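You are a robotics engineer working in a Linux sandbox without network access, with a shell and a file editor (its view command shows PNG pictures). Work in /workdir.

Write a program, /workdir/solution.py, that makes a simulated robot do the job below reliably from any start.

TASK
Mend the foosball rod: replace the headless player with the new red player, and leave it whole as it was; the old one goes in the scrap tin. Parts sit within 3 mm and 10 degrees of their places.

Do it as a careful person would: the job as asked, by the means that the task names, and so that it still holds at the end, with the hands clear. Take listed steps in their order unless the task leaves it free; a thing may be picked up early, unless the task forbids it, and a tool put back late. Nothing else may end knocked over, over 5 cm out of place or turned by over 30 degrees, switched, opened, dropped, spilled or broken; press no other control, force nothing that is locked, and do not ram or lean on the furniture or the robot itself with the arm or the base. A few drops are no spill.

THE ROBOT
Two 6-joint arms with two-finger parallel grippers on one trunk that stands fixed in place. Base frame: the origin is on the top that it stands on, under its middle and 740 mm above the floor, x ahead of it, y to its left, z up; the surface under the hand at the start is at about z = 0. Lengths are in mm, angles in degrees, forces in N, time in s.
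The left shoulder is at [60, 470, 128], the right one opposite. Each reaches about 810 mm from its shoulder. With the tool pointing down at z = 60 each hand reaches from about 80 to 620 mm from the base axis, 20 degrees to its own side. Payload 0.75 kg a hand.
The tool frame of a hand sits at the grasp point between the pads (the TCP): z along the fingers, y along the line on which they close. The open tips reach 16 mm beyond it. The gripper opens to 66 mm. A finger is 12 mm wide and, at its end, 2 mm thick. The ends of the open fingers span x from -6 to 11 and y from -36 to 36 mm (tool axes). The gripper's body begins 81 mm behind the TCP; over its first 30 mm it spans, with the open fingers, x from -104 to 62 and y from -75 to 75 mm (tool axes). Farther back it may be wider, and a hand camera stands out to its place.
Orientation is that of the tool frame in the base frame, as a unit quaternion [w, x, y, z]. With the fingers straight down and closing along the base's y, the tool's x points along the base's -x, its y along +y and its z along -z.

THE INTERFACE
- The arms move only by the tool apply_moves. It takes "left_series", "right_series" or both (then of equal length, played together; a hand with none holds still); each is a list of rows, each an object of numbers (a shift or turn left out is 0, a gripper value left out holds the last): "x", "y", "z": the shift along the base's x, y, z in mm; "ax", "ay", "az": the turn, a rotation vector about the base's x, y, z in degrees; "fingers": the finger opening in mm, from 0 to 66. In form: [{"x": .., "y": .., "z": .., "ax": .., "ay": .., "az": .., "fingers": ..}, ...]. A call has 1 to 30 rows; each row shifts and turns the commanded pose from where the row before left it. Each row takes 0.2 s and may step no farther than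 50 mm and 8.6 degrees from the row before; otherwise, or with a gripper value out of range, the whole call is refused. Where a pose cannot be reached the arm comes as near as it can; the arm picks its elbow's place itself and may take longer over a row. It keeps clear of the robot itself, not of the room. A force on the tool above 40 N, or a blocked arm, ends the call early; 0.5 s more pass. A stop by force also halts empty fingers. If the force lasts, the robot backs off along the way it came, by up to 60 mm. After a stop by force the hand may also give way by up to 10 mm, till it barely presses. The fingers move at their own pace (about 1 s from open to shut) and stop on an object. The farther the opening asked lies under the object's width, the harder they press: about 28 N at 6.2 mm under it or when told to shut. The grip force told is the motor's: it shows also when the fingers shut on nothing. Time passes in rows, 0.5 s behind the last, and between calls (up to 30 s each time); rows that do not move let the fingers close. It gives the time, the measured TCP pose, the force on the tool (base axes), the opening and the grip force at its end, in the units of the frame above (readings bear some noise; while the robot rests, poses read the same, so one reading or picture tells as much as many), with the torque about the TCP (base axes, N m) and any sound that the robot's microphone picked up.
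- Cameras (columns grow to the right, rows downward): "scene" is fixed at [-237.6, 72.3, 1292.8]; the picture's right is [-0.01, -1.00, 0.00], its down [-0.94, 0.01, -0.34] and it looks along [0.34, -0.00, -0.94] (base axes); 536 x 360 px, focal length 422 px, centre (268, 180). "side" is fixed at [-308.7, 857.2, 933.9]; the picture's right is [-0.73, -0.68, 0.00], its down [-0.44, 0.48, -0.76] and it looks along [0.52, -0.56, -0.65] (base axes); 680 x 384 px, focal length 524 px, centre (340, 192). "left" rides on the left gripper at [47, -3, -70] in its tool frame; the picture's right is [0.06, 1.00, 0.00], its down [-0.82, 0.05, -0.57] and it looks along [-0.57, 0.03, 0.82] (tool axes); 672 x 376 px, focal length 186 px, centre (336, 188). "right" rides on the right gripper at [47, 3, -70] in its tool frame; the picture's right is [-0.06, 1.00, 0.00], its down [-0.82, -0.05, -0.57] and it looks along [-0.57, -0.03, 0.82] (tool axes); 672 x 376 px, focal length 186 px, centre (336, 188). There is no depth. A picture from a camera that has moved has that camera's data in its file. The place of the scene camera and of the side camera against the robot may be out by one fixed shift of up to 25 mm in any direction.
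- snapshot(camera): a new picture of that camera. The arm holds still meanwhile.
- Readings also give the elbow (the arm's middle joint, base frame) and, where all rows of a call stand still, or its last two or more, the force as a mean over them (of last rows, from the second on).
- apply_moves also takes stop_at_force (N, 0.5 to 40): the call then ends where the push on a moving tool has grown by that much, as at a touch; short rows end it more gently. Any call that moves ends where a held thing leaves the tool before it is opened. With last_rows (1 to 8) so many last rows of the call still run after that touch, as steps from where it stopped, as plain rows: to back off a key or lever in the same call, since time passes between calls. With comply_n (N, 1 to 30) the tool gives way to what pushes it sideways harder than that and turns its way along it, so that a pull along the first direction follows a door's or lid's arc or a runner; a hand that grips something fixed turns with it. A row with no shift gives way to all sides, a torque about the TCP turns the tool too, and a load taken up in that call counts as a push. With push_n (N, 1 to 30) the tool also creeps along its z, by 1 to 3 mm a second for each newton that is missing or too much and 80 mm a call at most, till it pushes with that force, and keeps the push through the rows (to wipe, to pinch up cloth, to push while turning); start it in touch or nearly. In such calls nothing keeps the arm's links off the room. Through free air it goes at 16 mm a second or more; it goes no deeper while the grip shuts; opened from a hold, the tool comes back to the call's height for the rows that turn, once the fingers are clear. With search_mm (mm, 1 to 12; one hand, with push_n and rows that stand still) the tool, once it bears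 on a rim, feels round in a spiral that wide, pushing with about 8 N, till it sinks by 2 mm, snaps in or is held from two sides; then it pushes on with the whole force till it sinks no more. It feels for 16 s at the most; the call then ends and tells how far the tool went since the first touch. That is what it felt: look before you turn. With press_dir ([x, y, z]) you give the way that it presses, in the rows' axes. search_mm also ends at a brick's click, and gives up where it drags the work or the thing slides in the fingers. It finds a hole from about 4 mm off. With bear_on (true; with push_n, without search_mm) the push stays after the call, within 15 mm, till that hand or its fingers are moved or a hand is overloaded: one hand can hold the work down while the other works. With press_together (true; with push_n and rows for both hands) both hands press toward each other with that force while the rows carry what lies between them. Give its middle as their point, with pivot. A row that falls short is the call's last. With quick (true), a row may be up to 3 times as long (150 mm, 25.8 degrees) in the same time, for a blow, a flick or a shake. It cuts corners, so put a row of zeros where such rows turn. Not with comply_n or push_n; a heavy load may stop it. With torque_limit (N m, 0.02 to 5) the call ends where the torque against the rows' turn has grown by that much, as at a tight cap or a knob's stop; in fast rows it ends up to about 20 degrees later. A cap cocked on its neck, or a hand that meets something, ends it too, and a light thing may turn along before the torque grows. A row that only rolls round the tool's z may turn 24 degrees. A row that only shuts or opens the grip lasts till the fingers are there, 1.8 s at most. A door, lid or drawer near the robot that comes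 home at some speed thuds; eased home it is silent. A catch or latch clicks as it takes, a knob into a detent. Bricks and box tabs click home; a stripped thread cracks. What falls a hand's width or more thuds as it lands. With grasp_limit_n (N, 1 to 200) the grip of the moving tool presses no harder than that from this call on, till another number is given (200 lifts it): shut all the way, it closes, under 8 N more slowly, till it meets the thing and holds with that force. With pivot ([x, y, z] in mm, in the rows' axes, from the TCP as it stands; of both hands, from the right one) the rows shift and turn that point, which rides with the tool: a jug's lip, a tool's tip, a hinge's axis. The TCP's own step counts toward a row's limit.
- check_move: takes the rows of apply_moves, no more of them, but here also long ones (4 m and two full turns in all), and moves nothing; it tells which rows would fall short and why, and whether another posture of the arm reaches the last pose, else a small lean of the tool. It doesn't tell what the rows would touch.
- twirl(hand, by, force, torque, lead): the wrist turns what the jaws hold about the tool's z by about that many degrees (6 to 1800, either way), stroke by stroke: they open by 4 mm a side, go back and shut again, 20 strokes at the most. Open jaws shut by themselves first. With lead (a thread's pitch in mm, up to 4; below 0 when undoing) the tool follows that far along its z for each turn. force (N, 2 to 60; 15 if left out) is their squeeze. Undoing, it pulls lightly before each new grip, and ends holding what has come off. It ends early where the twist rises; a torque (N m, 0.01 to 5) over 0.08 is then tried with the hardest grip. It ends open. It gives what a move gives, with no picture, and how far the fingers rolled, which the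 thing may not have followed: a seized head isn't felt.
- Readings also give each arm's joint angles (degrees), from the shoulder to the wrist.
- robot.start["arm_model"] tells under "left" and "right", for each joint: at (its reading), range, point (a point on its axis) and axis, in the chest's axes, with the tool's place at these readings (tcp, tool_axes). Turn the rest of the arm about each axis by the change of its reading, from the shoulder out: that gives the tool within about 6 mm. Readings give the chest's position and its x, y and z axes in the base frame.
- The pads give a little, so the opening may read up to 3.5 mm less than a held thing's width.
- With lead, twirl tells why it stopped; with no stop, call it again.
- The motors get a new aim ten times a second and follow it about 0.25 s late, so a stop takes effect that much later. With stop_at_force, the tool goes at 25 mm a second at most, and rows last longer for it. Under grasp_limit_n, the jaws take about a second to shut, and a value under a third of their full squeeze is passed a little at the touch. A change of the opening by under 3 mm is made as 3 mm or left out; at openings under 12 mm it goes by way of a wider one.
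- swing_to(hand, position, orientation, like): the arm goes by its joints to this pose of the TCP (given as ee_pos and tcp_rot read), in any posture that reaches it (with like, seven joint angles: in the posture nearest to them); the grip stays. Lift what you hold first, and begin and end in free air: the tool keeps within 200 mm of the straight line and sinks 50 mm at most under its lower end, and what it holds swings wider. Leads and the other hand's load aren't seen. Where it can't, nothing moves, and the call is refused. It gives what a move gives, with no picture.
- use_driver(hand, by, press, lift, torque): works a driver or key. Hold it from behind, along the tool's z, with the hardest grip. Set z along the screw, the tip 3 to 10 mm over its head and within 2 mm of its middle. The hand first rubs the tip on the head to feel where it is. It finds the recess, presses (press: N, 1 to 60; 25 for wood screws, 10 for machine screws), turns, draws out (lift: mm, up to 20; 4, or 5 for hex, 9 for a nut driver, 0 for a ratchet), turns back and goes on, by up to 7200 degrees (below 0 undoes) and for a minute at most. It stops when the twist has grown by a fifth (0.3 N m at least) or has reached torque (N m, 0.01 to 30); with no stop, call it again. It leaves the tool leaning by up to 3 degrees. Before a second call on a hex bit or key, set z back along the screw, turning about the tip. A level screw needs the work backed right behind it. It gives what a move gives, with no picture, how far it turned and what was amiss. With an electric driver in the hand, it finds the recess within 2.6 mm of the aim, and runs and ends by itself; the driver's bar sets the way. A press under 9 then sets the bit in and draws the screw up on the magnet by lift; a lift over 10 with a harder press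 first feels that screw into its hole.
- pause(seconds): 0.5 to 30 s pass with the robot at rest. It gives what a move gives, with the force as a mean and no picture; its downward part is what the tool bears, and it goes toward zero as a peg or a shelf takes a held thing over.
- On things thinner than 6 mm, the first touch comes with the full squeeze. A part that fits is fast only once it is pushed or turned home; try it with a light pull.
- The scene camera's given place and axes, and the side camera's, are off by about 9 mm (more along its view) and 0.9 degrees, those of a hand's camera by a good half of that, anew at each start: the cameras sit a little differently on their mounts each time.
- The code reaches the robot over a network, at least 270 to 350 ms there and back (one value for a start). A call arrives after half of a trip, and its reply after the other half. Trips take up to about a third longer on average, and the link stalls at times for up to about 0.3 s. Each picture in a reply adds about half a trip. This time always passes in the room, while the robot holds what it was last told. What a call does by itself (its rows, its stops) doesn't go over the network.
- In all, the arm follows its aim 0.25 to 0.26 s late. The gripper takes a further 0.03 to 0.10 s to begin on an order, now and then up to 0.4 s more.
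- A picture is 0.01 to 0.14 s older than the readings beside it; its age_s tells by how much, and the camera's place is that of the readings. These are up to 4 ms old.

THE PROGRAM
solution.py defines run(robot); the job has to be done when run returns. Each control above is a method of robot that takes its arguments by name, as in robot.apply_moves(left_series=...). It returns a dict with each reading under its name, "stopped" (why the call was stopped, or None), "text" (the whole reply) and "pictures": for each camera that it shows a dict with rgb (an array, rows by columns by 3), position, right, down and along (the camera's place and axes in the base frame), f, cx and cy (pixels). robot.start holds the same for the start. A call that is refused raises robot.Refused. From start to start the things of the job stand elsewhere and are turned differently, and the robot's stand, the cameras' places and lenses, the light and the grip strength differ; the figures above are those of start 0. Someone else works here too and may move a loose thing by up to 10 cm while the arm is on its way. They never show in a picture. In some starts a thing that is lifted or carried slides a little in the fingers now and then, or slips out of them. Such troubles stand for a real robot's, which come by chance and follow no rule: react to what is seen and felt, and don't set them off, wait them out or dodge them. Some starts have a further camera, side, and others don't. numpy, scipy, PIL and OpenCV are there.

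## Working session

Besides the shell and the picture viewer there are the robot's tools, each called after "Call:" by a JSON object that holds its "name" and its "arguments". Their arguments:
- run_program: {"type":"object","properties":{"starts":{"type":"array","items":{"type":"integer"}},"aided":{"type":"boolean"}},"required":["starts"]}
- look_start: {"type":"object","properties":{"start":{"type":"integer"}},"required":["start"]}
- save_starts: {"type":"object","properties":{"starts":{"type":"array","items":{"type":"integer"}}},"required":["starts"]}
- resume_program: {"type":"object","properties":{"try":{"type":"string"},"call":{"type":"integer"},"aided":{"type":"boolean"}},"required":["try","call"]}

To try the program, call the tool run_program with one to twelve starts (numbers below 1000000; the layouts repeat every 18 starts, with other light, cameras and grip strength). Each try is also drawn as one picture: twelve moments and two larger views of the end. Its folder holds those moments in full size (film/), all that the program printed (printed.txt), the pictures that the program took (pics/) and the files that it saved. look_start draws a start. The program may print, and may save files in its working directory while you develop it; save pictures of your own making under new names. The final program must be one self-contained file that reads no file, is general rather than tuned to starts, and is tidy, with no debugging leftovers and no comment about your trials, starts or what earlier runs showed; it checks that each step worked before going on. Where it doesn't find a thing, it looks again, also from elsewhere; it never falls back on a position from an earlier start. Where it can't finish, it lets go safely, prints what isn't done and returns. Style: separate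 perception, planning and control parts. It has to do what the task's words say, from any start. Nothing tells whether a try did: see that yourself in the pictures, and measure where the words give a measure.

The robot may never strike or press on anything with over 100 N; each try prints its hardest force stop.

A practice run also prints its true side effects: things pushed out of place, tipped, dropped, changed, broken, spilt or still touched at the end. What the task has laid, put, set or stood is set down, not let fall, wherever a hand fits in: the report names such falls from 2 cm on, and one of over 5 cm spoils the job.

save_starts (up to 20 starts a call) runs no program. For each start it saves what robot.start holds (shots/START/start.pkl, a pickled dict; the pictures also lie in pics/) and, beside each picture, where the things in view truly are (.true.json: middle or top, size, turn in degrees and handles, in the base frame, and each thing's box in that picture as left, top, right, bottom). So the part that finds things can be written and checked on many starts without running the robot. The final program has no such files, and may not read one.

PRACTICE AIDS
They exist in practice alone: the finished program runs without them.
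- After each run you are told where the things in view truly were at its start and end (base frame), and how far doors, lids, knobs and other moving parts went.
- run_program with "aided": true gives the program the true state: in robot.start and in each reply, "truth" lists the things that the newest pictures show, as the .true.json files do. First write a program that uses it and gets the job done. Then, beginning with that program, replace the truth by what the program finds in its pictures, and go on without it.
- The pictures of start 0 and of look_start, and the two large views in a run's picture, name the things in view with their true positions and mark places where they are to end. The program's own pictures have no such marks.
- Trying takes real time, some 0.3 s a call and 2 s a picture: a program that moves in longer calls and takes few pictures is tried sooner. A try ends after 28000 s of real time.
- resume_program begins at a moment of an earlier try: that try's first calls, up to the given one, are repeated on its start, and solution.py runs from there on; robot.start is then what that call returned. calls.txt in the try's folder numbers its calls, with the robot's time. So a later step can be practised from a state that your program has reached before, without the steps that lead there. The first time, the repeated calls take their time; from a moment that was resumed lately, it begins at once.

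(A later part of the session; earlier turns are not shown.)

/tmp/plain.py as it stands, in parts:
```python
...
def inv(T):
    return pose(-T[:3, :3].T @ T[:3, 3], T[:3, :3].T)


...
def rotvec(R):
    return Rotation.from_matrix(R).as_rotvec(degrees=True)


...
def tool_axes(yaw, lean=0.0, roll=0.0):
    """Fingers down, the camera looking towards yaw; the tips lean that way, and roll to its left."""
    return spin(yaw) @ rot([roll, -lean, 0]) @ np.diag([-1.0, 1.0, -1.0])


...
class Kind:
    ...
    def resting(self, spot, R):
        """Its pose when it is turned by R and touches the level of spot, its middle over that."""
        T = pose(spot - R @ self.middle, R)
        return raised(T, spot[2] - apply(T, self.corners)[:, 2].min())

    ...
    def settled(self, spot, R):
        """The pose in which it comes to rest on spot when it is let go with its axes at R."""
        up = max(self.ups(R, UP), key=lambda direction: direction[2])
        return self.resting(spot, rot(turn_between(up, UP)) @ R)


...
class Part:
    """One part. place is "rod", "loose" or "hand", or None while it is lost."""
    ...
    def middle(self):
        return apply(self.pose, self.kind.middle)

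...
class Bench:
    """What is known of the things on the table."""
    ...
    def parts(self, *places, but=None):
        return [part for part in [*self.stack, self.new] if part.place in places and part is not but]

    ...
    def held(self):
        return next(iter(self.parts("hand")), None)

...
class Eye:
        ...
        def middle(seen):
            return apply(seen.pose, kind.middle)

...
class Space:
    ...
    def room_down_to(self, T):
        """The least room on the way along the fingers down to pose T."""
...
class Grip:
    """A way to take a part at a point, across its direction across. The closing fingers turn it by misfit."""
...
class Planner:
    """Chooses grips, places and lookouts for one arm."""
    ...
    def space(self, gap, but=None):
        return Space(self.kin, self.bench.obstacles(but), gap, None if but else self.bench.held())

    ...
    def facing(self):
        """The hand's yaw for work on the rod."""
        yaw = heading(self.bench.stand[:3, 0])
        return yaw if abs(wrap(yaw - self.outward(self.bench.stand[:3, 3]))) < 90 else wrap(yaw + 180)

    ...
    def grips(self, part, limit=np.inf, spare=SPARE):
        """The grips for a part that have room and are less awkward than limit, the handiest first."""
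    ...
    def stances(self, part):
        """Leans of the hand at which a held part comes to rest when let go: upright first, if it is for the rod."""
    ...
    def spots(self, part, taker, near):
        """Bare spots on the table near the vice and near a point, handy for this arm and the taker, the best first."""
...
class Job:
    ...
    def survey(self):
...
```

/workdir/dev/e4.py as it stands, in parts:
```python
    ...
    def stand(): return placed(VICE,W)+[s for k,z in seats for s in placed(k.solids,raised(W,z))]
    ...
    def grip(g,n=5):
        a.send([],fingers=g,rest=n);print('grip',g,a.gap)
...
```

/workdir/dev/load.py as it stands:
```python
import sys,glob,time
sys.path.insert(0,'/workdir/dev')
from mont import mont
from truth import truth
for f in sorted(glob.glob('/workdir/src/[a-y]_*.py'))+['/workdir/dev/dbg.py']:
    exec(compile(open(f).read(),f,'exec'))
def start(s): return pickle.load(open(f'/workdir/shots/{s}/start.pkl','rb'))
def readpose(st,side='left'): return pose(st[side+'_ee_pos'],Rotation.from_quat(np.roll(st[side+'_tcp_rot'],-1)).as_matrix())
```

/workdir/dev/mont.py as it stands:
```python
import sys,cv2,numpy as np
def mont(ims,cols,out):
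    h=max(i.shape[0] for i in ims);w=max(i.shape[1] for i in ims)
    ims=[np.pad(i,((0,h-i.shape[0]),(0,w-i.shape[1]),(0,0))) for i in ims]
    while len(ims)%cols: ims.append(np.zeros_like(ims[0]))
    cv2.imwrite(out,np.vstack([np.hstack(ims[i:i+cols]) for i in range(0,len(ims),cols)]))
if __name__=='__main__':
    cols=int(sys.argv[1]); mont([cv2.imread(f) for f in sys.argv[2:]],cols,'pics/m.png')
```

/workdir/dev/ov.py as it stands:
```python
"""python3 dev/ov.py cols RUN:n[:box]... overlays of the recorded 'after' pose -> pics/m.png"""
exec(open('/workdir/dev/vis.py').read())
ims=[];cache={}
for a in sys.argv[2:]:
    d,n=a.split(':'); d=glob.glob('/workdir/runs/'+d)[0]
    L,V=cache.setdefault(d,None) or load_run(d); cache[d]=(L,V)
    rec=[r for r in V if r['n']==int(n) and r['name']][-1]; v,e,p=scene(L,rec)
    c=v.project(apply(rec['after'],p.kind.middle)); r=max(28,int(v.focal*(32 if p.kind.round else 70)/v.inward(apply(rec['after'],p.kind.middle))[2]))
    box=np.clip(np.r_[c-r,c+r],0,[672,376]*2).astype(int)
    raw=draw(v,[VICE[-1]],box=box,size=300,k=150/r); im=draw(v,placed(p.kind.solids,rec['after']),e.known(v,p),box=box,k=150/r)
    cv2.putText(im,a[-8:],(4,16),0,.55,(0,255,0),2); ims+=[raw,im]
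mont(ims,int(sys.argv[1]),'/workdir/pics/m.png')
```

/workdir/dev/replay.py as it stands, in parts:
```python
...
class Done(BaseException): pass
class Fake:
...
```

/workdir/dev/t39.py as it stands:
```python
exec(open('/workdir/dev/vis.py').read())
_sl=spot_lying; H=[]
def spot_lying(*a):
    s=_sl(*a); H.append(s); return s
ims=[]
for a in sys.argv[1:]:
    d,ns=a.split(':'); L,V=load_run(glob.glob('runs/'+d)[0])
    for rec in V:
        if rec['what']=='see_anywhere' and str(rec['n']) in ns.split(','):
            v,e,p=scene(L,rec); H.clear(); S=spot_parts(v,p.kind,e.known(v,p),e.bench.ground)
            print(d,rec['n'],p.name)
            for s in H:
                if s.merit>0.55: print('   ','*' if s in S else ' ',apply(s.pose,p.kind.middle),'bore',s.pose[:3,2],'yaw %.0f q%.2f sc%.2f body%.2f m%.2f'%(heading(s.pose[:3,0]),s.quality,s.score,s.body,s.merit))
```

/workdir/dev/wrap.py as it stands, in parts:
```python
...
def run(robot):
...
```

```bash
cd /workdir; export OMP_NUM_THREADS=1 OPENBLAS_NUM_THREADS=1; awk -F'[][]' '{split($2,a," "); if (a[1]>=140 && a[1]<=157) print}' runs/026_start1006/trace.txt | grep -v anchor | cut -c1-190; cat dev/vis.py | head -60; cat dev/replay.py; python3 dev/t39.py 026_start1006:152,156,158; python3 dev/ov.py 6 026_start1006:156 026_start1006:158 026_start1006:160
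```

```text
[140  314.0 c   76] travel< goal [ 238.8 -142.3  162.3] y77 l-1 r0 miss [-0.4 -0.1  4.1] rot [ 0.4 -0.3  0.4] F [ 7.4 15.5  2.9] gap 18.3
[141  314.0 c   76] see_held< True in_hand [-2.1  0.1 28.5] slant 1.2 pose [ 239.1 -141.4  137.9] yaw -102.4 tilt 0.8 q 0.89 sc 0.84 body 0.84 shown 1.00
[141  314.0 c   76] see_tin_in_place< True [ 241.3 -120.4   -1.1] yaw 90.0 tilt 0.0 q 0.90 sc 1.00 body 1.00 shown 0.79
[143  317.6 c   77] TEXT heard: thud
[144  319.4 c   77] ==== DROP headless player [ 238.  -137.    91.2]
[144  319.4 c   77] travel! Setback DROPPED
[144  319.4 c   77] scrap! Setback DROPPED
[144  319.4 c   77] recover> ==== right
[146  322.7 c   77] fingers< 40.600002878458405 -> 40.2 at [ 235.4 -143.1   90.9] F [-2.  -6.2  0.1]
[146  322.7 c   77] find> ==== right headless player None [ 235.4 -141.6   62.4] yaw -102.7 tilt 0.4
[147  324.9 c   77] travel< goal [ 221.3 -168.1  220. ] y62 l0 r0 miss [-0.  -0.2  3.9] rot [ 0.3 -0.3  0.1] F [ 0.3  0.8 -7.6] gap 65.9
[148  324.9 c   79] see_anywhere< False [ 235.4 -141.6   62.4] yaw -102.7 tilt 0.4 q 0.21 sc 0.41 body 0.45 shown 0.96
[149  330.9 c   79] travel< goal [ 259.1 -160.2  220. ] y142 l0 r0 miss [-1.5  0.2 -1.2] rot [-0.1  1.4  0.1] F [-2.7 -3.2  0.8] gap 65.9
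[150  330.9 c   81] see_anywhere< False [ 235.4 -141.6   62.4] yaw -102.7 tilt 0.4 q 0.26 sc 0.34 body 0.38 shown 0.74
[151  339.5 c   81] travel< goal [ 207.  -132.3  220. ] y-18 l0 r0 miss [-0.1 -0.9  1.6] rot [-0.6 -0.8 -0.1] F [-1.5 -6.  -4.4] gap 65.9
[152  339.5 c   85] see_anywhere< True [ 232.9 -120.1    3.1] yaw -108.9 tilt 0.0 q 0.96 sc 0.79 body 0.86 shown 1.00
[152  339.5 c   85] examine> ==== right headless player loose [ 232.9 -120.1    3.1] yaw -108.9 tilt 0.0
[153  347.7 c   85] travel< goal [ 219.6 -147.   130. ] y64 l0 r0 miss [-2.  -0.1  2.4] rot [ 0.6 -0.2 -0.5] F [0.6 1.8 6.3] gap 65.9
[155  351.4 c   85] travel< goal [ 253.6 -141.8  130. ] y134 l0 r0 miss [-1.9 -0.9 -2. ] rot [-0.3  1.3 -0. ] F [-5.3 -8.2 -2.4] gap 65.9
[156  351.4 c   90] see_anywhere< False [ 232.9 -120.1    3.1] yaw -108.9 tilt 0.0 q 0.08 sc 0.33 body 0.34 shown 0.93
[156  351.4 c   90] find> ==== right headless player None [ 232.9 -120.1    3.1] yaw -108.9 tilt 0.0
[157  359.6 c   90] travel< goal [ 221.3 -168.1  220. ] y62 l0 r0 miss [ 0.1 -0.7 -0.5] rot [ 0.5 -0.2 -0.1] F [ 1.6  1.1 -6.9] gap 65.9
exec(open('/workdir/dev/load.py').read())
KINDS={n:k for n,k,_ in STACK}; KINDS['new player']=PLAYER
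def load_run(d):
    return pickle.load(open(d+'/log.pkl','rb')),pickle.load(open(d+'/vis.pkl','rb'))
class _Arm: pass
def scene(L,rec):
    """view, eye (with bench), part"""
    side=rec.get('side','left')
    v=View(L[rec['n']][2]['pictures'][side]); v.pose=rec['cam']; v.hand=rec['hand']; v.anchored=rec['anchored']
    v.fingers=placed(fingers_at(rec['gap']),v.hand)
    b=Bench(rec['stand']); b.tin=rec['tin']; part=None
    for p,(n,pl,T) in zip([*b.stack,b.new],rec['parts']):
        p.place={'table':'loose','tin':'loose'}.get(pl,pl); p.pose=T
        if n==rec['name']: part=p; p.in_hand=rec['in_hand']
    e=Eye.__new__(Eye); e.bench=b; e.arm=_Arm(); e.arm.gap=rec['gap']
    return v,e,part
"""python3 dev/replay.py RUN : replays the logged replies through the current source; writes RUN/vis.pkl and prints the trace"""
import sys,glob,pickle,os
run_dir=sys.argv[1]
src=''.join(open(f).read() for f in sorted(glob.glob('/workdir/src/[a-g]_*.py')))
exec(compile(src+open('/workdir/dev/wrap.py').read(),'prog','exec'))
_STATE['echo']=True
LOG=pickle.load(open(run_dir+'/log.pkl','rb'))
class Done(BaseException): pass
class Fake:
    class Refused(Exception): pass
    start=LOG[0][2]
    def __getattr__(s,name):
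        def call(**k):
            _STATE['n']+=1
            if _STATE['n']>=len(LOG): raise Done('log ended')
            n,kk,r=LOG[_STATE['n']]
            if n!=name: raise Done(f'diverged at {_STATE["n"]}: {name} vs {n}')
            _STATE['t']=r.get('time_s',_STATE['t'])
            return r
        return call
try: run(Fake())
except Done as e: print(e)
if len(sys.argv)>2: pickle.dump(_VIS,open(run_dir+'/vis.pkl','wb'))
026_start1006 152 headless player
    * [ 232.86 -120.09   17.38] bore [ 0. -0.  1.] yaw -109 q0.96 sc0.79 body0.86 m0.87
026_start1006 156 headless player
      [ 235.19 -120.78   18.03] bore [-0. -0.  1.] yaw -45 q0.22 sc0.73 body0.74 m0.58
      [ 234.94 -117.81   13.  ] bore [-0.45 -0.89 -0.  ] yaw -27 q0.34 sc0.71 body0.72 m0.59
026_start1006 158 headless player
      [ 238.37 -117.95   17.85] bore [ 0. -0.  1.] yaw -29 q0.36 sc0.67 body0.69 m0.59
```

View /workdir/pics/m.png

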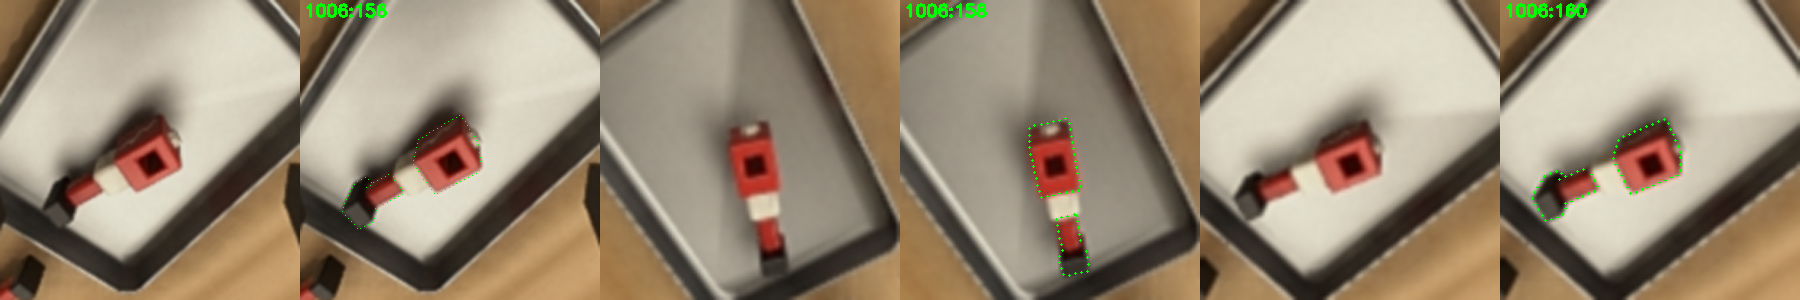

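```bash
cd /workdir; sed -n 455,478p runs/026_start1008/trace.txt | grep -v anchor | cut -c1-220; sed -n 503,530p runs/026_start1008/trace.txt | grep -v anchor | cut -c1-220
```

```text
[338  674.3 c  117] travel< goal [-90.4 324.5 130. ] y-58 l0 r0 miss [-0.6 -1.5 -0. ] rot [-0.6 -0.5  0.4] F [ 7.   5.8 -4.2] gap 65.6
[339  674.3 c  119] see_anywhere< True [-80.4 296.   11.1] yaw 4.4 tilt 90.0 q 0.43 sc 0.47 body 0.48 shown 1.00
[339  674.3 c  119] take> ==== left upper buffer loose [-80.4 296.   11.1] yaw 4.4 tilt 90.0 grip [-80.7 295.8  20.6] y-147 l-38 r-0 gap 47
[340  681.3 c  119] travel< goal [-111.7  276.    67.6] y-147 l-38 r-0 miss [ 0.   0.4 -1. ] rot [0.2 0.2 0.5] F [ 9.5  8.5 -0.4] gap 46.6
[341  681.3 c  119] see_in_place< True [-79.3 296.   10.8] yaw 4.1 tilt 90.0 q 1.00 sc 0.90 body 0.90 shown 1.00
[342  684.0 c  119] move< goal [-93.1 287.3  40.7] miss [-1.8  2.1 -0.3] rot [ 0.3  0.3 -0.2] F [-3.8 -2.6  4.7] gap 46.6
[343  684.0 c  120] see_in_place< True [-79.2 296.1  10.4] yaw 4.9 tilt 90.0 q 1.00 sc 0.94 body 0.94 shown 1.00
[344  686.8 c  120] move< goal [-79.5 295.9  19.9] miss [-1.2  0.9  0.7] rot [ 0.1  0.2 -0.4] F [-4.1 -2.5  5.2] gap 46.6
[345  686.8 c  120] see_in_place< True [-79.3 295.9  10.6] yaw 4.7 tilt 90.0 q 1.00 sc 0.97 body 0.97 shown 1.00
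[346  690.4 c  120] fingers< 0 -> 21.4 at [-80.  297.5  20.1] F [-1.5 -1.6  7. ]
[347  690.4 c  120] see_held< True in_hand [ 5.6 -0.1 16.7] slant 52.2 pose [-68.1 305.2  10.2] yaw 85.4 tilt 89.9 q 0.74 sc 0.97 body 0.99 shown 1.00
[347  690.4 c  120] fit> ==== left upper buffer hand [-68.1 305.2  10.2] yaw 85.4 tilt 89.9
[348  693.4 c  120] move< goal [-117.9  272.9   77.2] miss [-2.1  2.  -1.6] rot [0.8 0.  0.3] F [ 9.2  7.5 -2.5] gap 21.4
[349  693.4 c  120] see_held< True in_hand [ 5.9 -0.  16. ] slant 52.4 pose [-108.1  282.8   66.7] yaw 84.0 tilt 89.4 q 0.92 sc 0.97 body 0.97 shown 1.00
[349  693.4 c  120] park> ==== left upper buffer hand [-108.1  282.8   66.7] yaw 84.0 tilt 89.4
[350  693.4 c  120] see_held< True in_hand [ 6.1 -0.1 15.6] slant 52.8 pose [-108.3  282.8   67.3] yaw 67.6 tilt 89.0 q 0.92 sc 0.97 body 0.97 shown 1.00
[351  700.6 c  121] travel< goal [ 49.1 240.4  71.8] y-148 l45 r0 miss [2.4 3.6 1.5] rot [ 0.1  0.1 -0.6] F [ 6.6 -8.9 -0.9] gap 21.4
[352  700.6 c  121] see_held< True in_hand [ 6.4 -0.1 15. ] slant 53.1 pose [ 45.8 241.2  58.1] yaw -148.2 tilt 8.1 q 0.80 sc 0.92 body 0.99 shown 1.00
[352  700.6 c  121] sees_bare< True
[353  703.7 c  121] move< goal [  2.4 210.9  23.5] miss [ 4.1  1.9 -0.6] rot [ 0.5 -0.2  1. ] F [0.  7.8 4.7] gap 21.4
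[354  705.3 c  121] move< goal [  2.4 210.9  18.5] miss [ 2.3  1.5 -0.1] rot [0.5 0.  0.2] F [ 0.3 11.5  8.8] gap 21.4
[355  706.8 c  121] move< goal [  2.4 210.9  15. ] miss [2.4 1.4 2.1] rot [-0.1  0.3  0.5] F [ 8.6  9.2 18.7] gap 21.4
[363  724.1 c  125] see_held< False in_hand [ 6.4 -0.1 15. ] slant 53.1 pose [ -4.7 198.   57.8] yaw 3.9 tilt 6.4 q 0.18 sc 0.20 body 0.28 shown 1.00
[363  724.1 c  125] sees_bare< True
[364  727.7 c  125] move< goal [ 39.3 207.1  23.5] miss [ 3.7 -6.3  4.9] rot [-0.4 -0.3  1.6] F [-2.8 -2.2  6.3] gap 24.1
[365  729.4 c  125] move< goal [ 39.3 207.1  18.5] miss [ 3.4 -0.8  0.9] rot [0.2 0.  0.8] F [-1.3 -3.4  5.5] gap 24.1
[366  730.8 c  125] move< goal [ 39.3 207.1  15. ] miss [3.2 0.1 0.8] rot [0.2 0.  0.8] F [-1.5 -2.4  7. ] gap 24.1
[367  732.3 c  125] move< goal [ 39.3 207.1  12.5] miss [3.3 0.1 3.2] rot [0.2 0.  0.8] F [-0.1  3.6 14.1] gap 24.1
[368  734.2 c  125] fingers< 47.00000000000001 -> 43.9 at [ 41.2 216.2  16. ] F [-9.5 13.9 25.4]
[369  736.2 c  125] move< goal [ -9.9 211.4  66.2] miss [ 2.8  1.8 -3.3] rot [ 1.8 -0.6  0.8] F [ 1.7  2.2 -9.5] gap 47.3
[370  736.2 c  125] see_in_place< False [ 48.4 216.7   0.1] yaw 4.6 tilt 0.0 q 0.00 sc 0.00 body 0.00 shown 1.00
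[370  736.2 c  125] find> ==== left upper buffer loose [ 48.4 216.7   0.1] yaw 4.6 tilt 0.0
[371  741.9 c  125] travel< goal [ 49.8 246.7 220. ] y-93 l0 r0 miss [ 2.4 -2.7  0.9] rot [-0.5 -1.8  0.8] F [-1.3 -2.3 -8.1] gap 66.0
[372  741.9 c  126] see_anywhere< True [ -1.9 211.1  -0.8] yaw 4.6 tilt 0.0 q 0.74 sc 0.76 body 0.82 shown 1.00
[372  741.9 c  126] examine> ==== left upper buffer loose [ -1.9 211.1  -0.8] yaw 4.6 tilt 0.0
[373  745.5 c  126] travel< goal [  5.  240.3 130. ] y-103 l0 r0 miss [-0.4  0.2 -1.4] rot [-0.5 -1.   0.2] F [ 0.7 -2.5  6.5] gap 66.0
[375  749.5 c  126] travel< goal [-27.  227.7 130. ] y-33 l0 r0 miss [0.4 1.1 0.2] rot [ 2.1 -0.5  1.1] F [ 3.7  8.5 -2.9] gap 66.0
[376  749.5 c  129] see_anywhere< True [ -3.  211.6  -1.4] yaw 4.6 tilt 0.0 q 0.61 sc 0.82 body 0.92 shown 1.00
[376  749.5 c  129] take> ==== left upper buffer loose [ -3.  211.6  -1.4] yaw 4.6 tilt 0.0 grip [ -3.  211.6  19.1] y2 l0 r0 gap 47
[377  754.7 c  129] travel< goal [ -3.  211.6  71. ] y2 l0 r0 miss [ 1.3 -0.   0.1] rot [1.8 0.3 1. ] F [-1.8 -2.7  7.4] gap 46.9
[378  754.7 c  129] see_in_place< True [ -2.7 211.4  -0.5] yaw 4.6 tilt 0.0 q 1.00 sc 0.92 body 0.92 shown 1.00
[379  757.4 c  129] move< goal [ -2.7 211.4  35.5] miss [4.6 0.5 0.9] rot [ 1.1 -0.7 -0. ] F [ 0.3 -2.2  6.8] gap 46.9
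[380  757.4 c  129] see_in_place< True [ -2.9 211.4   0.6] yaw 4.6 tilt 0.0 q 1.00 sc 0.96 body 0.96 shown 1.00
[381  759.6 c  129] move< goal [ -2.9 211.4  21.1] miss [1.3 2.1 0.5] rot [0.8 0.4 0.8] F [ 0.3 -2.2  6.6] gap 46.9
[382  759.6 c  129] see_in_place< True [ -3.1 211.3   1.3] yaw 4.6 tilt 0.0 q 1.00 sc 0.97 body 0.97 shown 1.00
[383  763.2 c  129] fingers< 0 -> 22.8 at [ -2.6 214.3  20.9] F [-0.2  0.1  5.6]
[384  763.2 c  129] see_held< True in_hand [ 0.3 -0.  19.7] slant 0.4 pose [ -3.  214.6   1.1] yaw 5.2 tilt 0.9 q 0.99 sc 0.96 body 0.98 shown 1.00
```

```bash
cd /workdir; export OMP_NUM_THREADS=1 OPENBLAS_NUM_THREADS=1; cat dev/wrap.py; cat > dev/t45.py <<'E'
import sys,glob,pickle,os
src=''.join(open(f).read() for f in sorted(glob.glob('/workdir/src/[a-g]_*.py')))
r=open('/workdir/dev/replay.py').read().replace("try: run(Fake())","""
_pk=Planner.parkings
def _pk2(s,part,taker,near):
    if taker is not s:
        b=s.bench; sp=s.spots(part,taker,near); print('SPOTS',len(sp),np.array(sp).round()[:,:2].tolist() if sp else '')
        print([(p.name,p.middle().round()) for p in b.parts('loose')], b.tin[:3,3], b.stand[:3,3])
        cv2.imwrite('/workdir/pics/m.png',cv2.resize(np.uint8(b.bare[::-1,::-1])*255,None,fx=6,fy=6,interpolation=0))
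        pickle.dump(dict(bare=b.bare,tall=b.tall,tin=b.tin,stand=b.stand,parts=[(p.place,p.pose,p.in_hand) for p in [*b.stack,b.new]]),open('/workdir/dev/b1007.pkl','wb'))
        raise Done('x')
    return _pk(s,part,taker,near)
Planner.parkings=_pk2
try: run(Fake())""")
exec(r)
E
python3 dev/t45.py runs/026_start1007 | tail -5 | cut -c1-900
```

```text
# ---- DEV WRAPPER ----
import pickle as _pickle, time as _time, traceback as _tb
np.set_printoptions(precision=1, suppress=True, linewidth=200)
_LOG, _TR = [], []
_STATE = {"t": 0.0, "n": 0}


def _trace(*a):
    line = f"[{_STATE['n']:3d} {_STATE['t']:6.1f} c{_time.process_time():5.0f}] " + " ".join(str(x) for x in a)
    _TR.append(line)
    if _STATE.get("echo"):
        print(line)
    else:
        with open("trace.txt", "a") as f:
            f.write(line + "\n")


def _P(T):
    return f"{T[:3, 3]} yaw {heading(T[:3, 0]):.1f} tilt {np.degrees(np.arccos(np.clip(abs(T[2, 2]), 0, 1))):.1f}"


class _Recorder:
    def __init__(self, robot):
        self._r, self.start, self.Refused = robot, robot.start, robot.Refused
        _LOG.append(("start", {}, robot.start))

    def __getattr__(self, name):
        def call(**k):
            try:
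                reply = getattr(self._r, name)(**k)
            except self.Refused as e:
                _LOG.append((name, k, {"refused": str(e)}))
                _trace("REFUSED", name, e)
                raise
            _LOG.append((name, k, reply))
            _STATE["n"] += 1
            _STATE["t"] = reply.get("time_s", _STATE["t"])
            _STATE["truth"] = reply.get("truth", _STATE.get("truth"))
            if reply.get("stopped"):
                _trace("STOPPED", reply["text"][:400])
            for line in reply.get("text", "").splitlines():
                if any(w in line.lower() for w in ("sound", "heard", "thud", "click", "slid", "slip")):
                    _trace("TEXT", line[:200])
            return reply
        return call


def _spy(cls, name, before=None, after=None):
    inner = getattr(cls, name)

    def outer(self, *a, **k):
        if before:
            _trace(f"{name}>", before(self, *a, **k))
        try:
            r = inner(self, *a, **k)
        except (Setback, Trouble) as e:
            _trace(f"{name}! {type(e).__name__}", e)
            raise
        if after:
            _trace(f"{name}<", after(self, r, *a, **k))
        return r
    setattr(cls, name, outer)


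exec(open("/workdir/dev/spies.py").read())
_plain_run = run


def run(robot):
    try:
        _plain_run(robot if _STATE.get("echo") else _Recorder(robot))
    except Exception:
        print(_tb.format_exc()[-1500:])
    finally:
        if not _STATE.get("echo"):
            _pickle.dump(_LOG, open("log.pkl", "wb"))
            _pickle.dump(_VIS, open("vis.pkl", "wb"))
            print("robot time", _STATE["t"], "calls", _STATE["n"], "cpu", round(_time.process_time()))
[108  259.7 c   77] anchor< True [ 0. -0. -0.  0. -0.  0.] q 1.00 n 136
[108  259.7 c   77] see_held< True in_hand [-0.5 -0.1 34.2] slant 0.3 pose [247.4 198.9 262.9] yaw -91.3 tilt 0.3 q 0.77 sc 0.87 body 0.89 shown 0.77
SPOTS 36 [[198.0, 49.0], [198.0, 24.0], [198.0, 74.0], [223.0, 49.0], [223.0, 74.0], [223.0, 24.0], [198.0, -1.0], [248.0, 49.0], [173.0, 74.0], [173.0, 49.0], [273.0, 49.0], [173.0, 24.0], [173.0, -1.0], [148.0, 49.0], [148.0, 74.0], [148.0, 24.0], [148.0, -1.0], [173.0, -26.0], [123.0, 74.0], [123.0, 49.0], [148.0, -26.0], [123.0, 24.0], [123.0, -1.0], [173.0, -51.0], [98.0, 74.0], [148.0, -51.0], [123.0, -26.0], [98.0, 49.0], [173.0, -76.0], [98.0, 24.0], [98.0, -1.0], [148.0, -76.0], [123.0, -51.0], [73.0, 74.0], [98.0, -26.0], [98.0, -51.0]]
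[('upper spacer', array([397., 375.,  14.])), ('top player', array([373., 174.,  15.])), ('upper buffer', array([146., 175.,   7.])), ('end cap', array([373., 274.,  10.])), ('new player', array([236., 292.,  13.]))] [291.3 -73.   -0.3] [247.6 199.4   0. ]
x
```

View /workdir/pics/m.png

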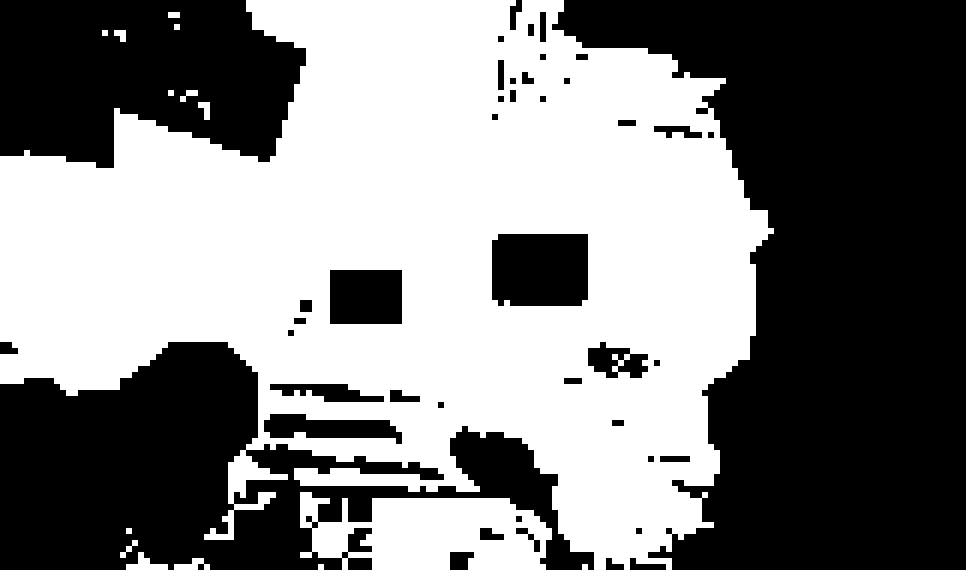

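```bash
cd /workdir; export OMP_NUM_THREADS=1 OPENBLAS_NUM_THREADS=1; cat dev/t23.py | head -40; cat > dev/t46.py <<'E'
exec(open('/workdir/dev/t23.py').read().split("if __name__")[0])
D=pickle.load(open('dev/b1007.pkl','rb'))
b=Bench(D['stand']); b.bare,b.tall,b.tin=D['bare'],D['tall'],D['tin']
for p,(pl,T,H) in zip([*b.stack,b.new],D['parts']): p.place,p.pose,p.in_hand=pl,T,H
print(np.unique(b.tall[:,:2],axis=0).tolist())
L,R=[Planner(k,b) for k in kins]; p=b.held(); p.grip=Grip(p,p.middle(),tool_axes(0),18.6)
print(p.in_hand.round(2))
sp=L.space(p.grip.gap)
for lean in L.stances(p):
  print(rotvec(lean))
  for spot in L.spots(p,R,p.middle())[:14]:
    out=[]
    for turn in range(-150,181,30):
        Rr=tool_axes(L.facing()+turn)@lean@p.in_hand[:3,:3]; T=p.kind.resting(spot,Rr)
        room=sp.room_down_to(T@inv(p.in_hand))
        out.append('%3d%s'%(room,'*' if room>4 and R.grips(Part(p.name,p.kind,p.kind.settled(spot,Rr),'loose')) else ' '))
    print(spot.round(),*out)
  break
E
python3 dev/t46.py
```

```text
exec(open('/workdir/dev/load.py').read())
st=start(0);kins=[Kinematics(st['arm_model'][s],pose(st['chest position'])) for s in ('left','right')]
def G(T):
    yaw = wrap(heading(T[:3, 1]) - 90); z = spin(-yaw) @ T[:3, 2]
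    return "(%d %d %d y%d l%d r%d)"%(*T[:3,3],yaw,np.degrees(np.arctan2(z[0], -z[2])),np.degrees(np.arcsin(z[1])))
def grab(p,g):
    H=g.closed(inv(g.pose)@p.pose)
    if p.kind.reversible and H[2,2]>0: H=H@pose(p.kind.height*UP,rot([180,0,0]))
    p.grip,p.in_hand,p.place=g,H,'hand'
def bench_of(s):
    cap,new,tin=truth(s)
    b=Bench(pose([*cap['centre'][:2],0],spin(-90)));b.tin=pose([*tin['top'][:2],0],spin(-90));b.bare[:]=True
    b.new.pose=pose([*new['centre'][:2],0],spin(new['yaw']))@pose([12,0,0]);b.new.place='loose'
    for c,r in (((0,0),70),(tin['top'][:2],100),(new['centre'][:2],45),(cap['centre'][:2],80)):
        b.bare.ravel()[np.linalg.norm(b.cells[:,:2]-c,axis=1)<r]=False
    return b,new
if __name__=='__main__':
  for s in map(int,sys.argv[1:]):
    t=time.time(); b,new=bench_of(s)
    L,R=[Planner(k,b) for k in kins];line='%2d '%s
    for p in b.stack[:2:-1]:
        g=L.grips(p)[0];grab(p,g);T=next(L.parkings(p,L if p.for_rod else R,b.stand[:3,3]))
        a=raised(g.pose,ROD_TOP+22-p.pose[2,3]);r=L.space(20).route(a,L.kin.solve(a),backed(T@inv(p.in_hand),55))
        p.pose=T;p.place='loose';line+='(%d %d)%d '%(*(T[:2,3]-b.stand[:2,3]),len(r))
    line+='\n   R looks '+' '.join(G(T) if T is not None else '-' for T in [next(R.lookouts([b.stand[:3,3]],(320,290,230,170)))]+[R.lookout(b.stand[:3,3],[R.facing()+t],(z,290,230,170)) for t,z in ((-45,300),(90,320),(45,295),(0,285))])
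    g=R.grips(p)[0];grab(p,g);T=R.scrapping(p);line+='\n   R grip '+G(g.pose)+' scrap '+G(T@inv(p.in_hand))+' room %d'%R.space(40).room_down_to(T@inv(p.in_hand))
    p.place='loose';p.pose=T
    gs=L.grips(b.new);line+=' new yaw %d '%new['yaw']+' '.join(G(g.pose)+'r%d c%d'%(L.space(g.gap,but=b.new).room_down_to(g.pose),L.awkwardness(b.new,g)) for g in gs[:2])
    print(line,'%.1fs'%(time.time()-t),flush=True)
[[-200.0, 480.0], [-190.0, 560.0], [-170.0, 480.0], [-160.0, 490.0], [-150.0, 560.0], [-130.0, 490.0], [-120.0, 550.0], [-110.0, 550.0], [-100.0, 550.0], [-80.0, 490.0], [-70.0, 160.0], [-70.0, 190.0], [-70.0, 490.0], [-70.0, 520.0], [-60.0, 150.0], [-50.0, 210.0], [-30.0, 150.0], [-20.0, 160.0], [-20.0, 190.0], [-20.0, 310.0], [-20.0, 340.0], [-20.0, 370.0], [0.0, 310.0], [10.0, 370.0], [30.0, 310.0], [40.0, 360.0], [50.0, 360.0], [60.0, 330.0], [60.0, 360.0], [500.0, 380.0], [500.0, 410.0], [510.0, 420.0], [520.0, 360.0], [520.0, 460.0], [530.0, 460.0], [530.0, 490.0], [540.0, 500.0], [540.0, 530.0], [550.0, 540.0], [560.0, 350.0], [560.0, 570.0], [570.0, 580.0], [570.0, 610.0], [580.0, 620.0], [590.0, 620.0], [610.0, 330.0], [620.0, 330.0], [630.0, 620.0], [650.0, 320.0], [660.0, 620.0], [670.0, 620.0], [680.0, 340.0], [680.0, 630.0], [690.0, 370.0], [700.0, 380.0], [700.0, 640.0], [710.0, 650.0], [720.0, 660.0], [730.0, 410.0], [740.0, 670.0]]
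[[-1.   -0.   -0.01 -0.52]
 [-0.    1.   -0.   -0.06]
 [ 0.01 -0.   -1.   34.23]
 [ 0.    0.    0.    1.  ]]
[ 0.08 -0.32  0.  ]
[198.  49.   0.]  -1   -5   -4   -4   -4   -4   -4   -4   -5   -5   -5   -5 
[198.  24.   0.]  -9   -9   -9   -8   -8   -9   -9   -9   -9   -9   -9   -9 
[198.  74.   0.]  -1    1    1    1    1    1    1    1    1    1    0    0 
[223.  49.   0.]  -1   -1   -1   -1   -1   -1   -1   -1   -1   -1   -1   -1 
[223.  74.   0.]  -1    3    3    3    4*   4*   3    3    3    3    3    3 
[223.  24.   0.]  -1   -3   -3   -3   -3   -3   -4   -4   -4   -4   -4   -4 
[198.  -1.   0.]  -9   -9   -9   -9   -9   -9  -10  -10  -10  -10   -9   -9 
[248.  49.   0.]  -1    3    3    3    3    3    3    2    2    2    2   -1 
[173.  74.   0.]   0    0    0    0    0    0    0    0    0    0    0    0 
[173.  49.   0.]  -8   -8   -8   -7   -7   -7   -7   -7   -8   -8   -8   -8 
[273.  49.   0.]  -1    7*   7*   8*   8*   7*   7*   7*   7*   7*  -1   -1 
[173.  24.   0.] -14  -14  -13  -13  -13  -13  -13  -14  -14  -14  -14  -14 
[173.  -1.   0.] -15  -15  -15  -15  -15  -15  -16  -16  -16  -16  -16  -15 
[148.  49.   0.] -10  -10  -10  -10   -9   -9   -9  -10  -10  -10  -10  -11 
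```

```bash
cd /workdir; export OMP_NUM_THREADS=1 OPENBLAS_NUM_THREADS=1; cat dev/pic.py; python3 dev/pic.py runs/026_start1007 3 2 4 6 8 10 0; ls runs | wc -l; ls runs/*/log.pkl | wc -l; du -sh runs
```

```text
"""python3 dev/pic.py RUN cols n[:x0,y0,x1,y1] ... -> pics/m.png"""
import sys,pickle,cv2,numpy as np
sys.path.insert(0,'/workdir/dev')
from mont import mont
L=pickle.load(open(sys.argv[1]+'/log.pkl','rb'));ims=[]
for a in sys.argv[3:]:
    n,*box=a.split(':');im=next(iter(L[int(n)][2]['pictures'].values()))['rgb'][...,::-1].copy()
    if box:
        x0,y0,x1,y1=map(int,box[0].split(','));im=im[y0:y1,x0:x1];k=672/im.shape[1];im=cv2.resize(im,None,fx=k,fy=k,interpolation=cv2.INTER_CUBIC)
    cv2.putText(im,n,(4,16),0,.55,(0,255,0),2);ims.append(im)
mont(ims,int(sys.argv[2]),'/workdir/pics/m.png')
78
60
6.4G	runs
```

View /workdir/pics/m.png

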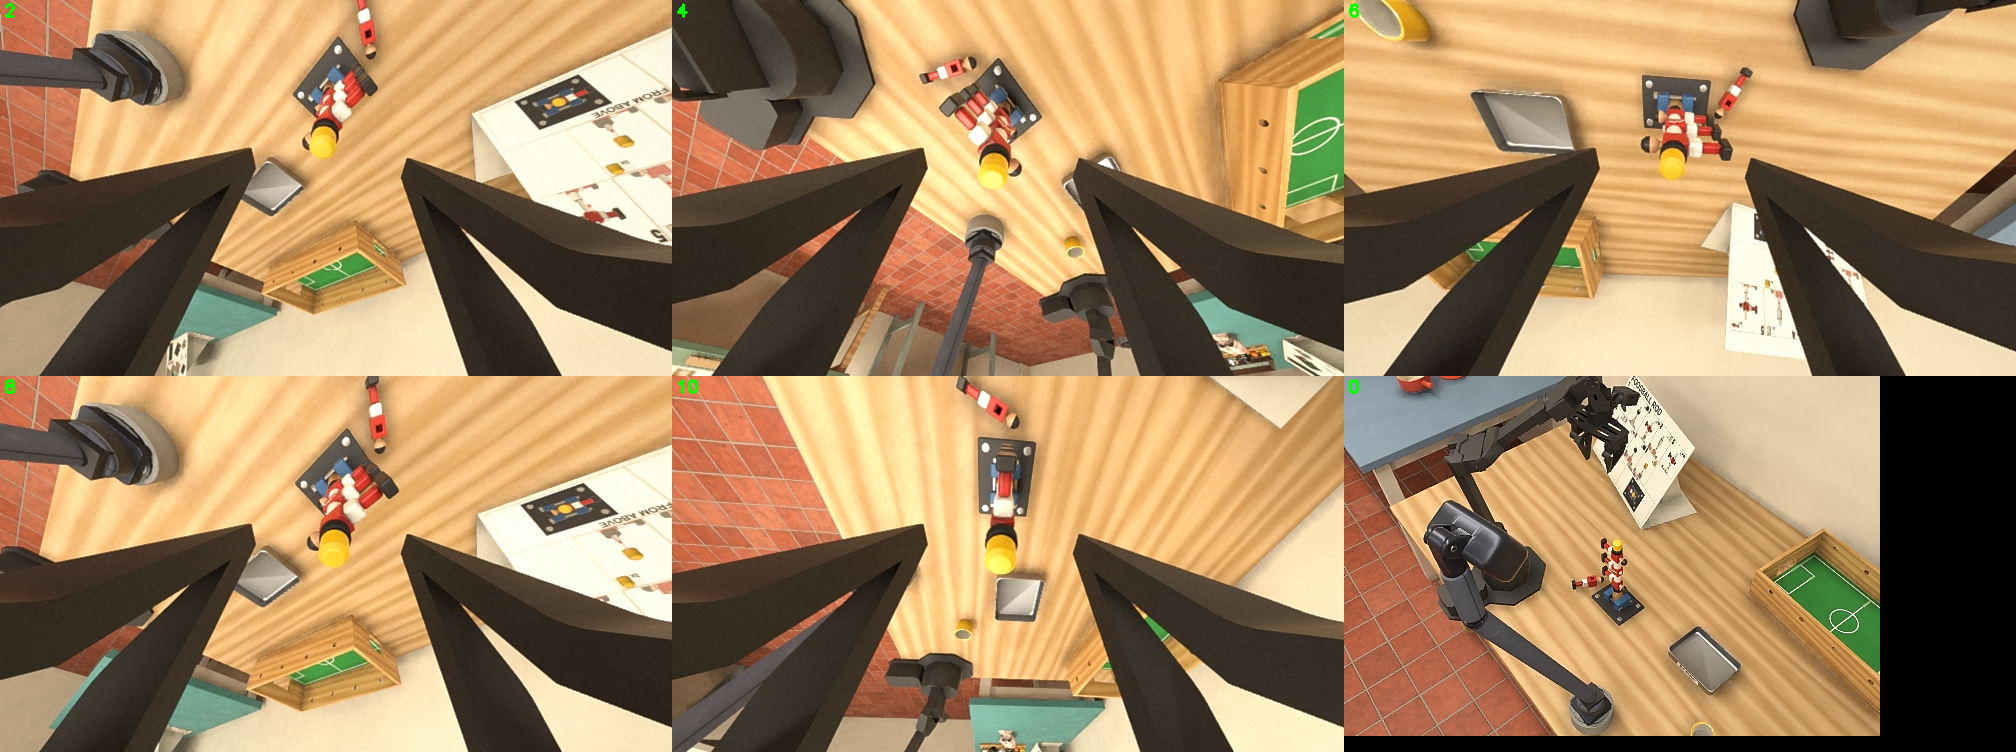

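```bash
cd /workdir; export OMP_NUM_THREADS=1 OPENBLAS_NUM_THREADS=1; cat > dev/mk_survey.py <<'E'
"""collects the survey's pictures with their poses -> dev/survey.pkl"""
import sys,glob,pickle,os
src=''.join(open(f).read() for f in sorted(glob.glob('/workdir/src/[a-g]_*.py')))
exec(src)
out={}
for d in sorted(glob.glob('runs/*/log.pkl')):
    L=pickle.load(open(d,'rb')); pics=[L[0][2]['pictures']['left']]
    for n,k,r in L[1:14]:
        if n=='snapshot' and 'left' in r.get('pictures',{}) and len(pics)<6: pics.append(r['pictures']['left'])
    tr={}
    for n,k,r in L:
        for t in r.get('truth',[]) or []:
            tr.setdefault(t['name'],t)
    out[d.split('/')[1]]=(pics,tr)
pickle.dump(out,open('dev/survey.pkl','wb')); print(len(out), list(tr.items())[:20])
E
python3 dev/mk_survey.py | cut -c1-3000
```

```text
Traceback (most recent call last):
  File "/workdir/dev/mk_survey.py", line 7, in <module>
    L=pickle.load(open(d,'rb')); pics=[L[0][2]['pictures']['left']]
                                       ~~~~^^^
IndexError: tuple index out of range
```

```bash
cd /workdir; export OMP_NUM_THREADS=1 OPENBLAS_NUM_THREADS=1; sed -i "s/    L=pickle.load(open(d,'rb')); pics=/    L=pickle.load(open(d,'rb'))\n    if len(L[0])<3 or len(L)<14: continue\n    pics=/" dev/mk_survey.py; python3 dev/mk_survey.py | cut -c1-3000
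```

```text
Traceback (most recent call last):
  File "/workdir/dev/mk_survey.py", line 9, in <module>
    pics=[L[0][2]['pictures']['left']]
          ~~~~^^^
KeyError: 2
```

```bash
cd /workdir; export OMP_NUM_THREADS=1 OPENBLAS_NUM_THREADS=1; sed -i "s/if len(L\[0\])<3 or/if not isinstance(L[0],tuple) or len(L[0])<3 or/" dev/mk_survey.py; python3 dev/mk_survey.py | cut -c1-2500
```

```text
55 [('red player', {'name': 'red player', 'centre': [240.0, 162.0, 90.0], 'size': [90.0, 19.0, 28.0], 'yaw': -90.0, 'tilt': 0, 'foot_top_z': [76.0, 104.0]}), ('white spacer', {'name': 'white spacer', 'centre': [240.0, 150.0, 117.0], 'size': [18.0, 18.0, 26.0], 'yaw': -90.0, 'tilt': 0, 'foot_top_z': [104.0, 130.0]}), ('rubber buffer', {'name': 'rubber buffer', 'centre': [240.0, 151.0, 219.0], 'size': [25.0, 25.0, 14.0], 'yaw': -90.0, 'tilt': 1, 'foot_top_z': [211.0, 226.0]}), ('yellow end cap', {'name': 'yellow end cap', 'centre': [240.0, 150.0, 238.0], 'size': [21.0, 21.0, 22.0], 'yaw': -90.0, 'tilt': 0, 'foot_top_z': [227.0, 249.0]}), ('headless player', {'name': 'headless player', 'centre': [240.0, 172.0, 144.0], 'size': [71.0, 19.0, 28.0], 'yaw': -90.0, 'tilt': 0, 'foot_top_z': [129.0, 158.0]}), ('foot scrap', {'name': 'foot scrap', 'top': [290.0, -120.0, 4.0], 'size': [144.0, 104.0], 'yaw': -90.0}), ('yellow dip pot', {'name': 'yellow dip pot', 'centre': [150.0, -250.0, 19.0], 'size': [52.0, 51.0, 38.0], 'yaw': -83.0, 'tilt': 0, 'foot_top_z': [0.0, 38.0]}), ('scrap tin', {'name': 'scrap tin', 'centre': [290.0, -120.0, 14.0], 'size': [150.0, 110.0, 28.0], 'yaw': -90.0, 'tilt': 0, 'foot_top_z': [0.0, 28.0]}), ('foosball rod leaflet', {'name': 'foosball rod leaflet', 'centre': [682.0, 599.0, 133.0], 'size': [420.0, 193.0, 265.0], 'yaw': -87.0, 'tilt': 0, 'foot_top_z': [0.0, 265.0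]}), ('stripped foosball game', {'name': 'stripped foosball game', 'centre': [650.0, -270.0, 50.0], 'size': [420.0, 260.0, 100.0], 'yaw': -94.0, 'tilt': 0, 'foot_top_z': [0.0, 100.0]})]
```

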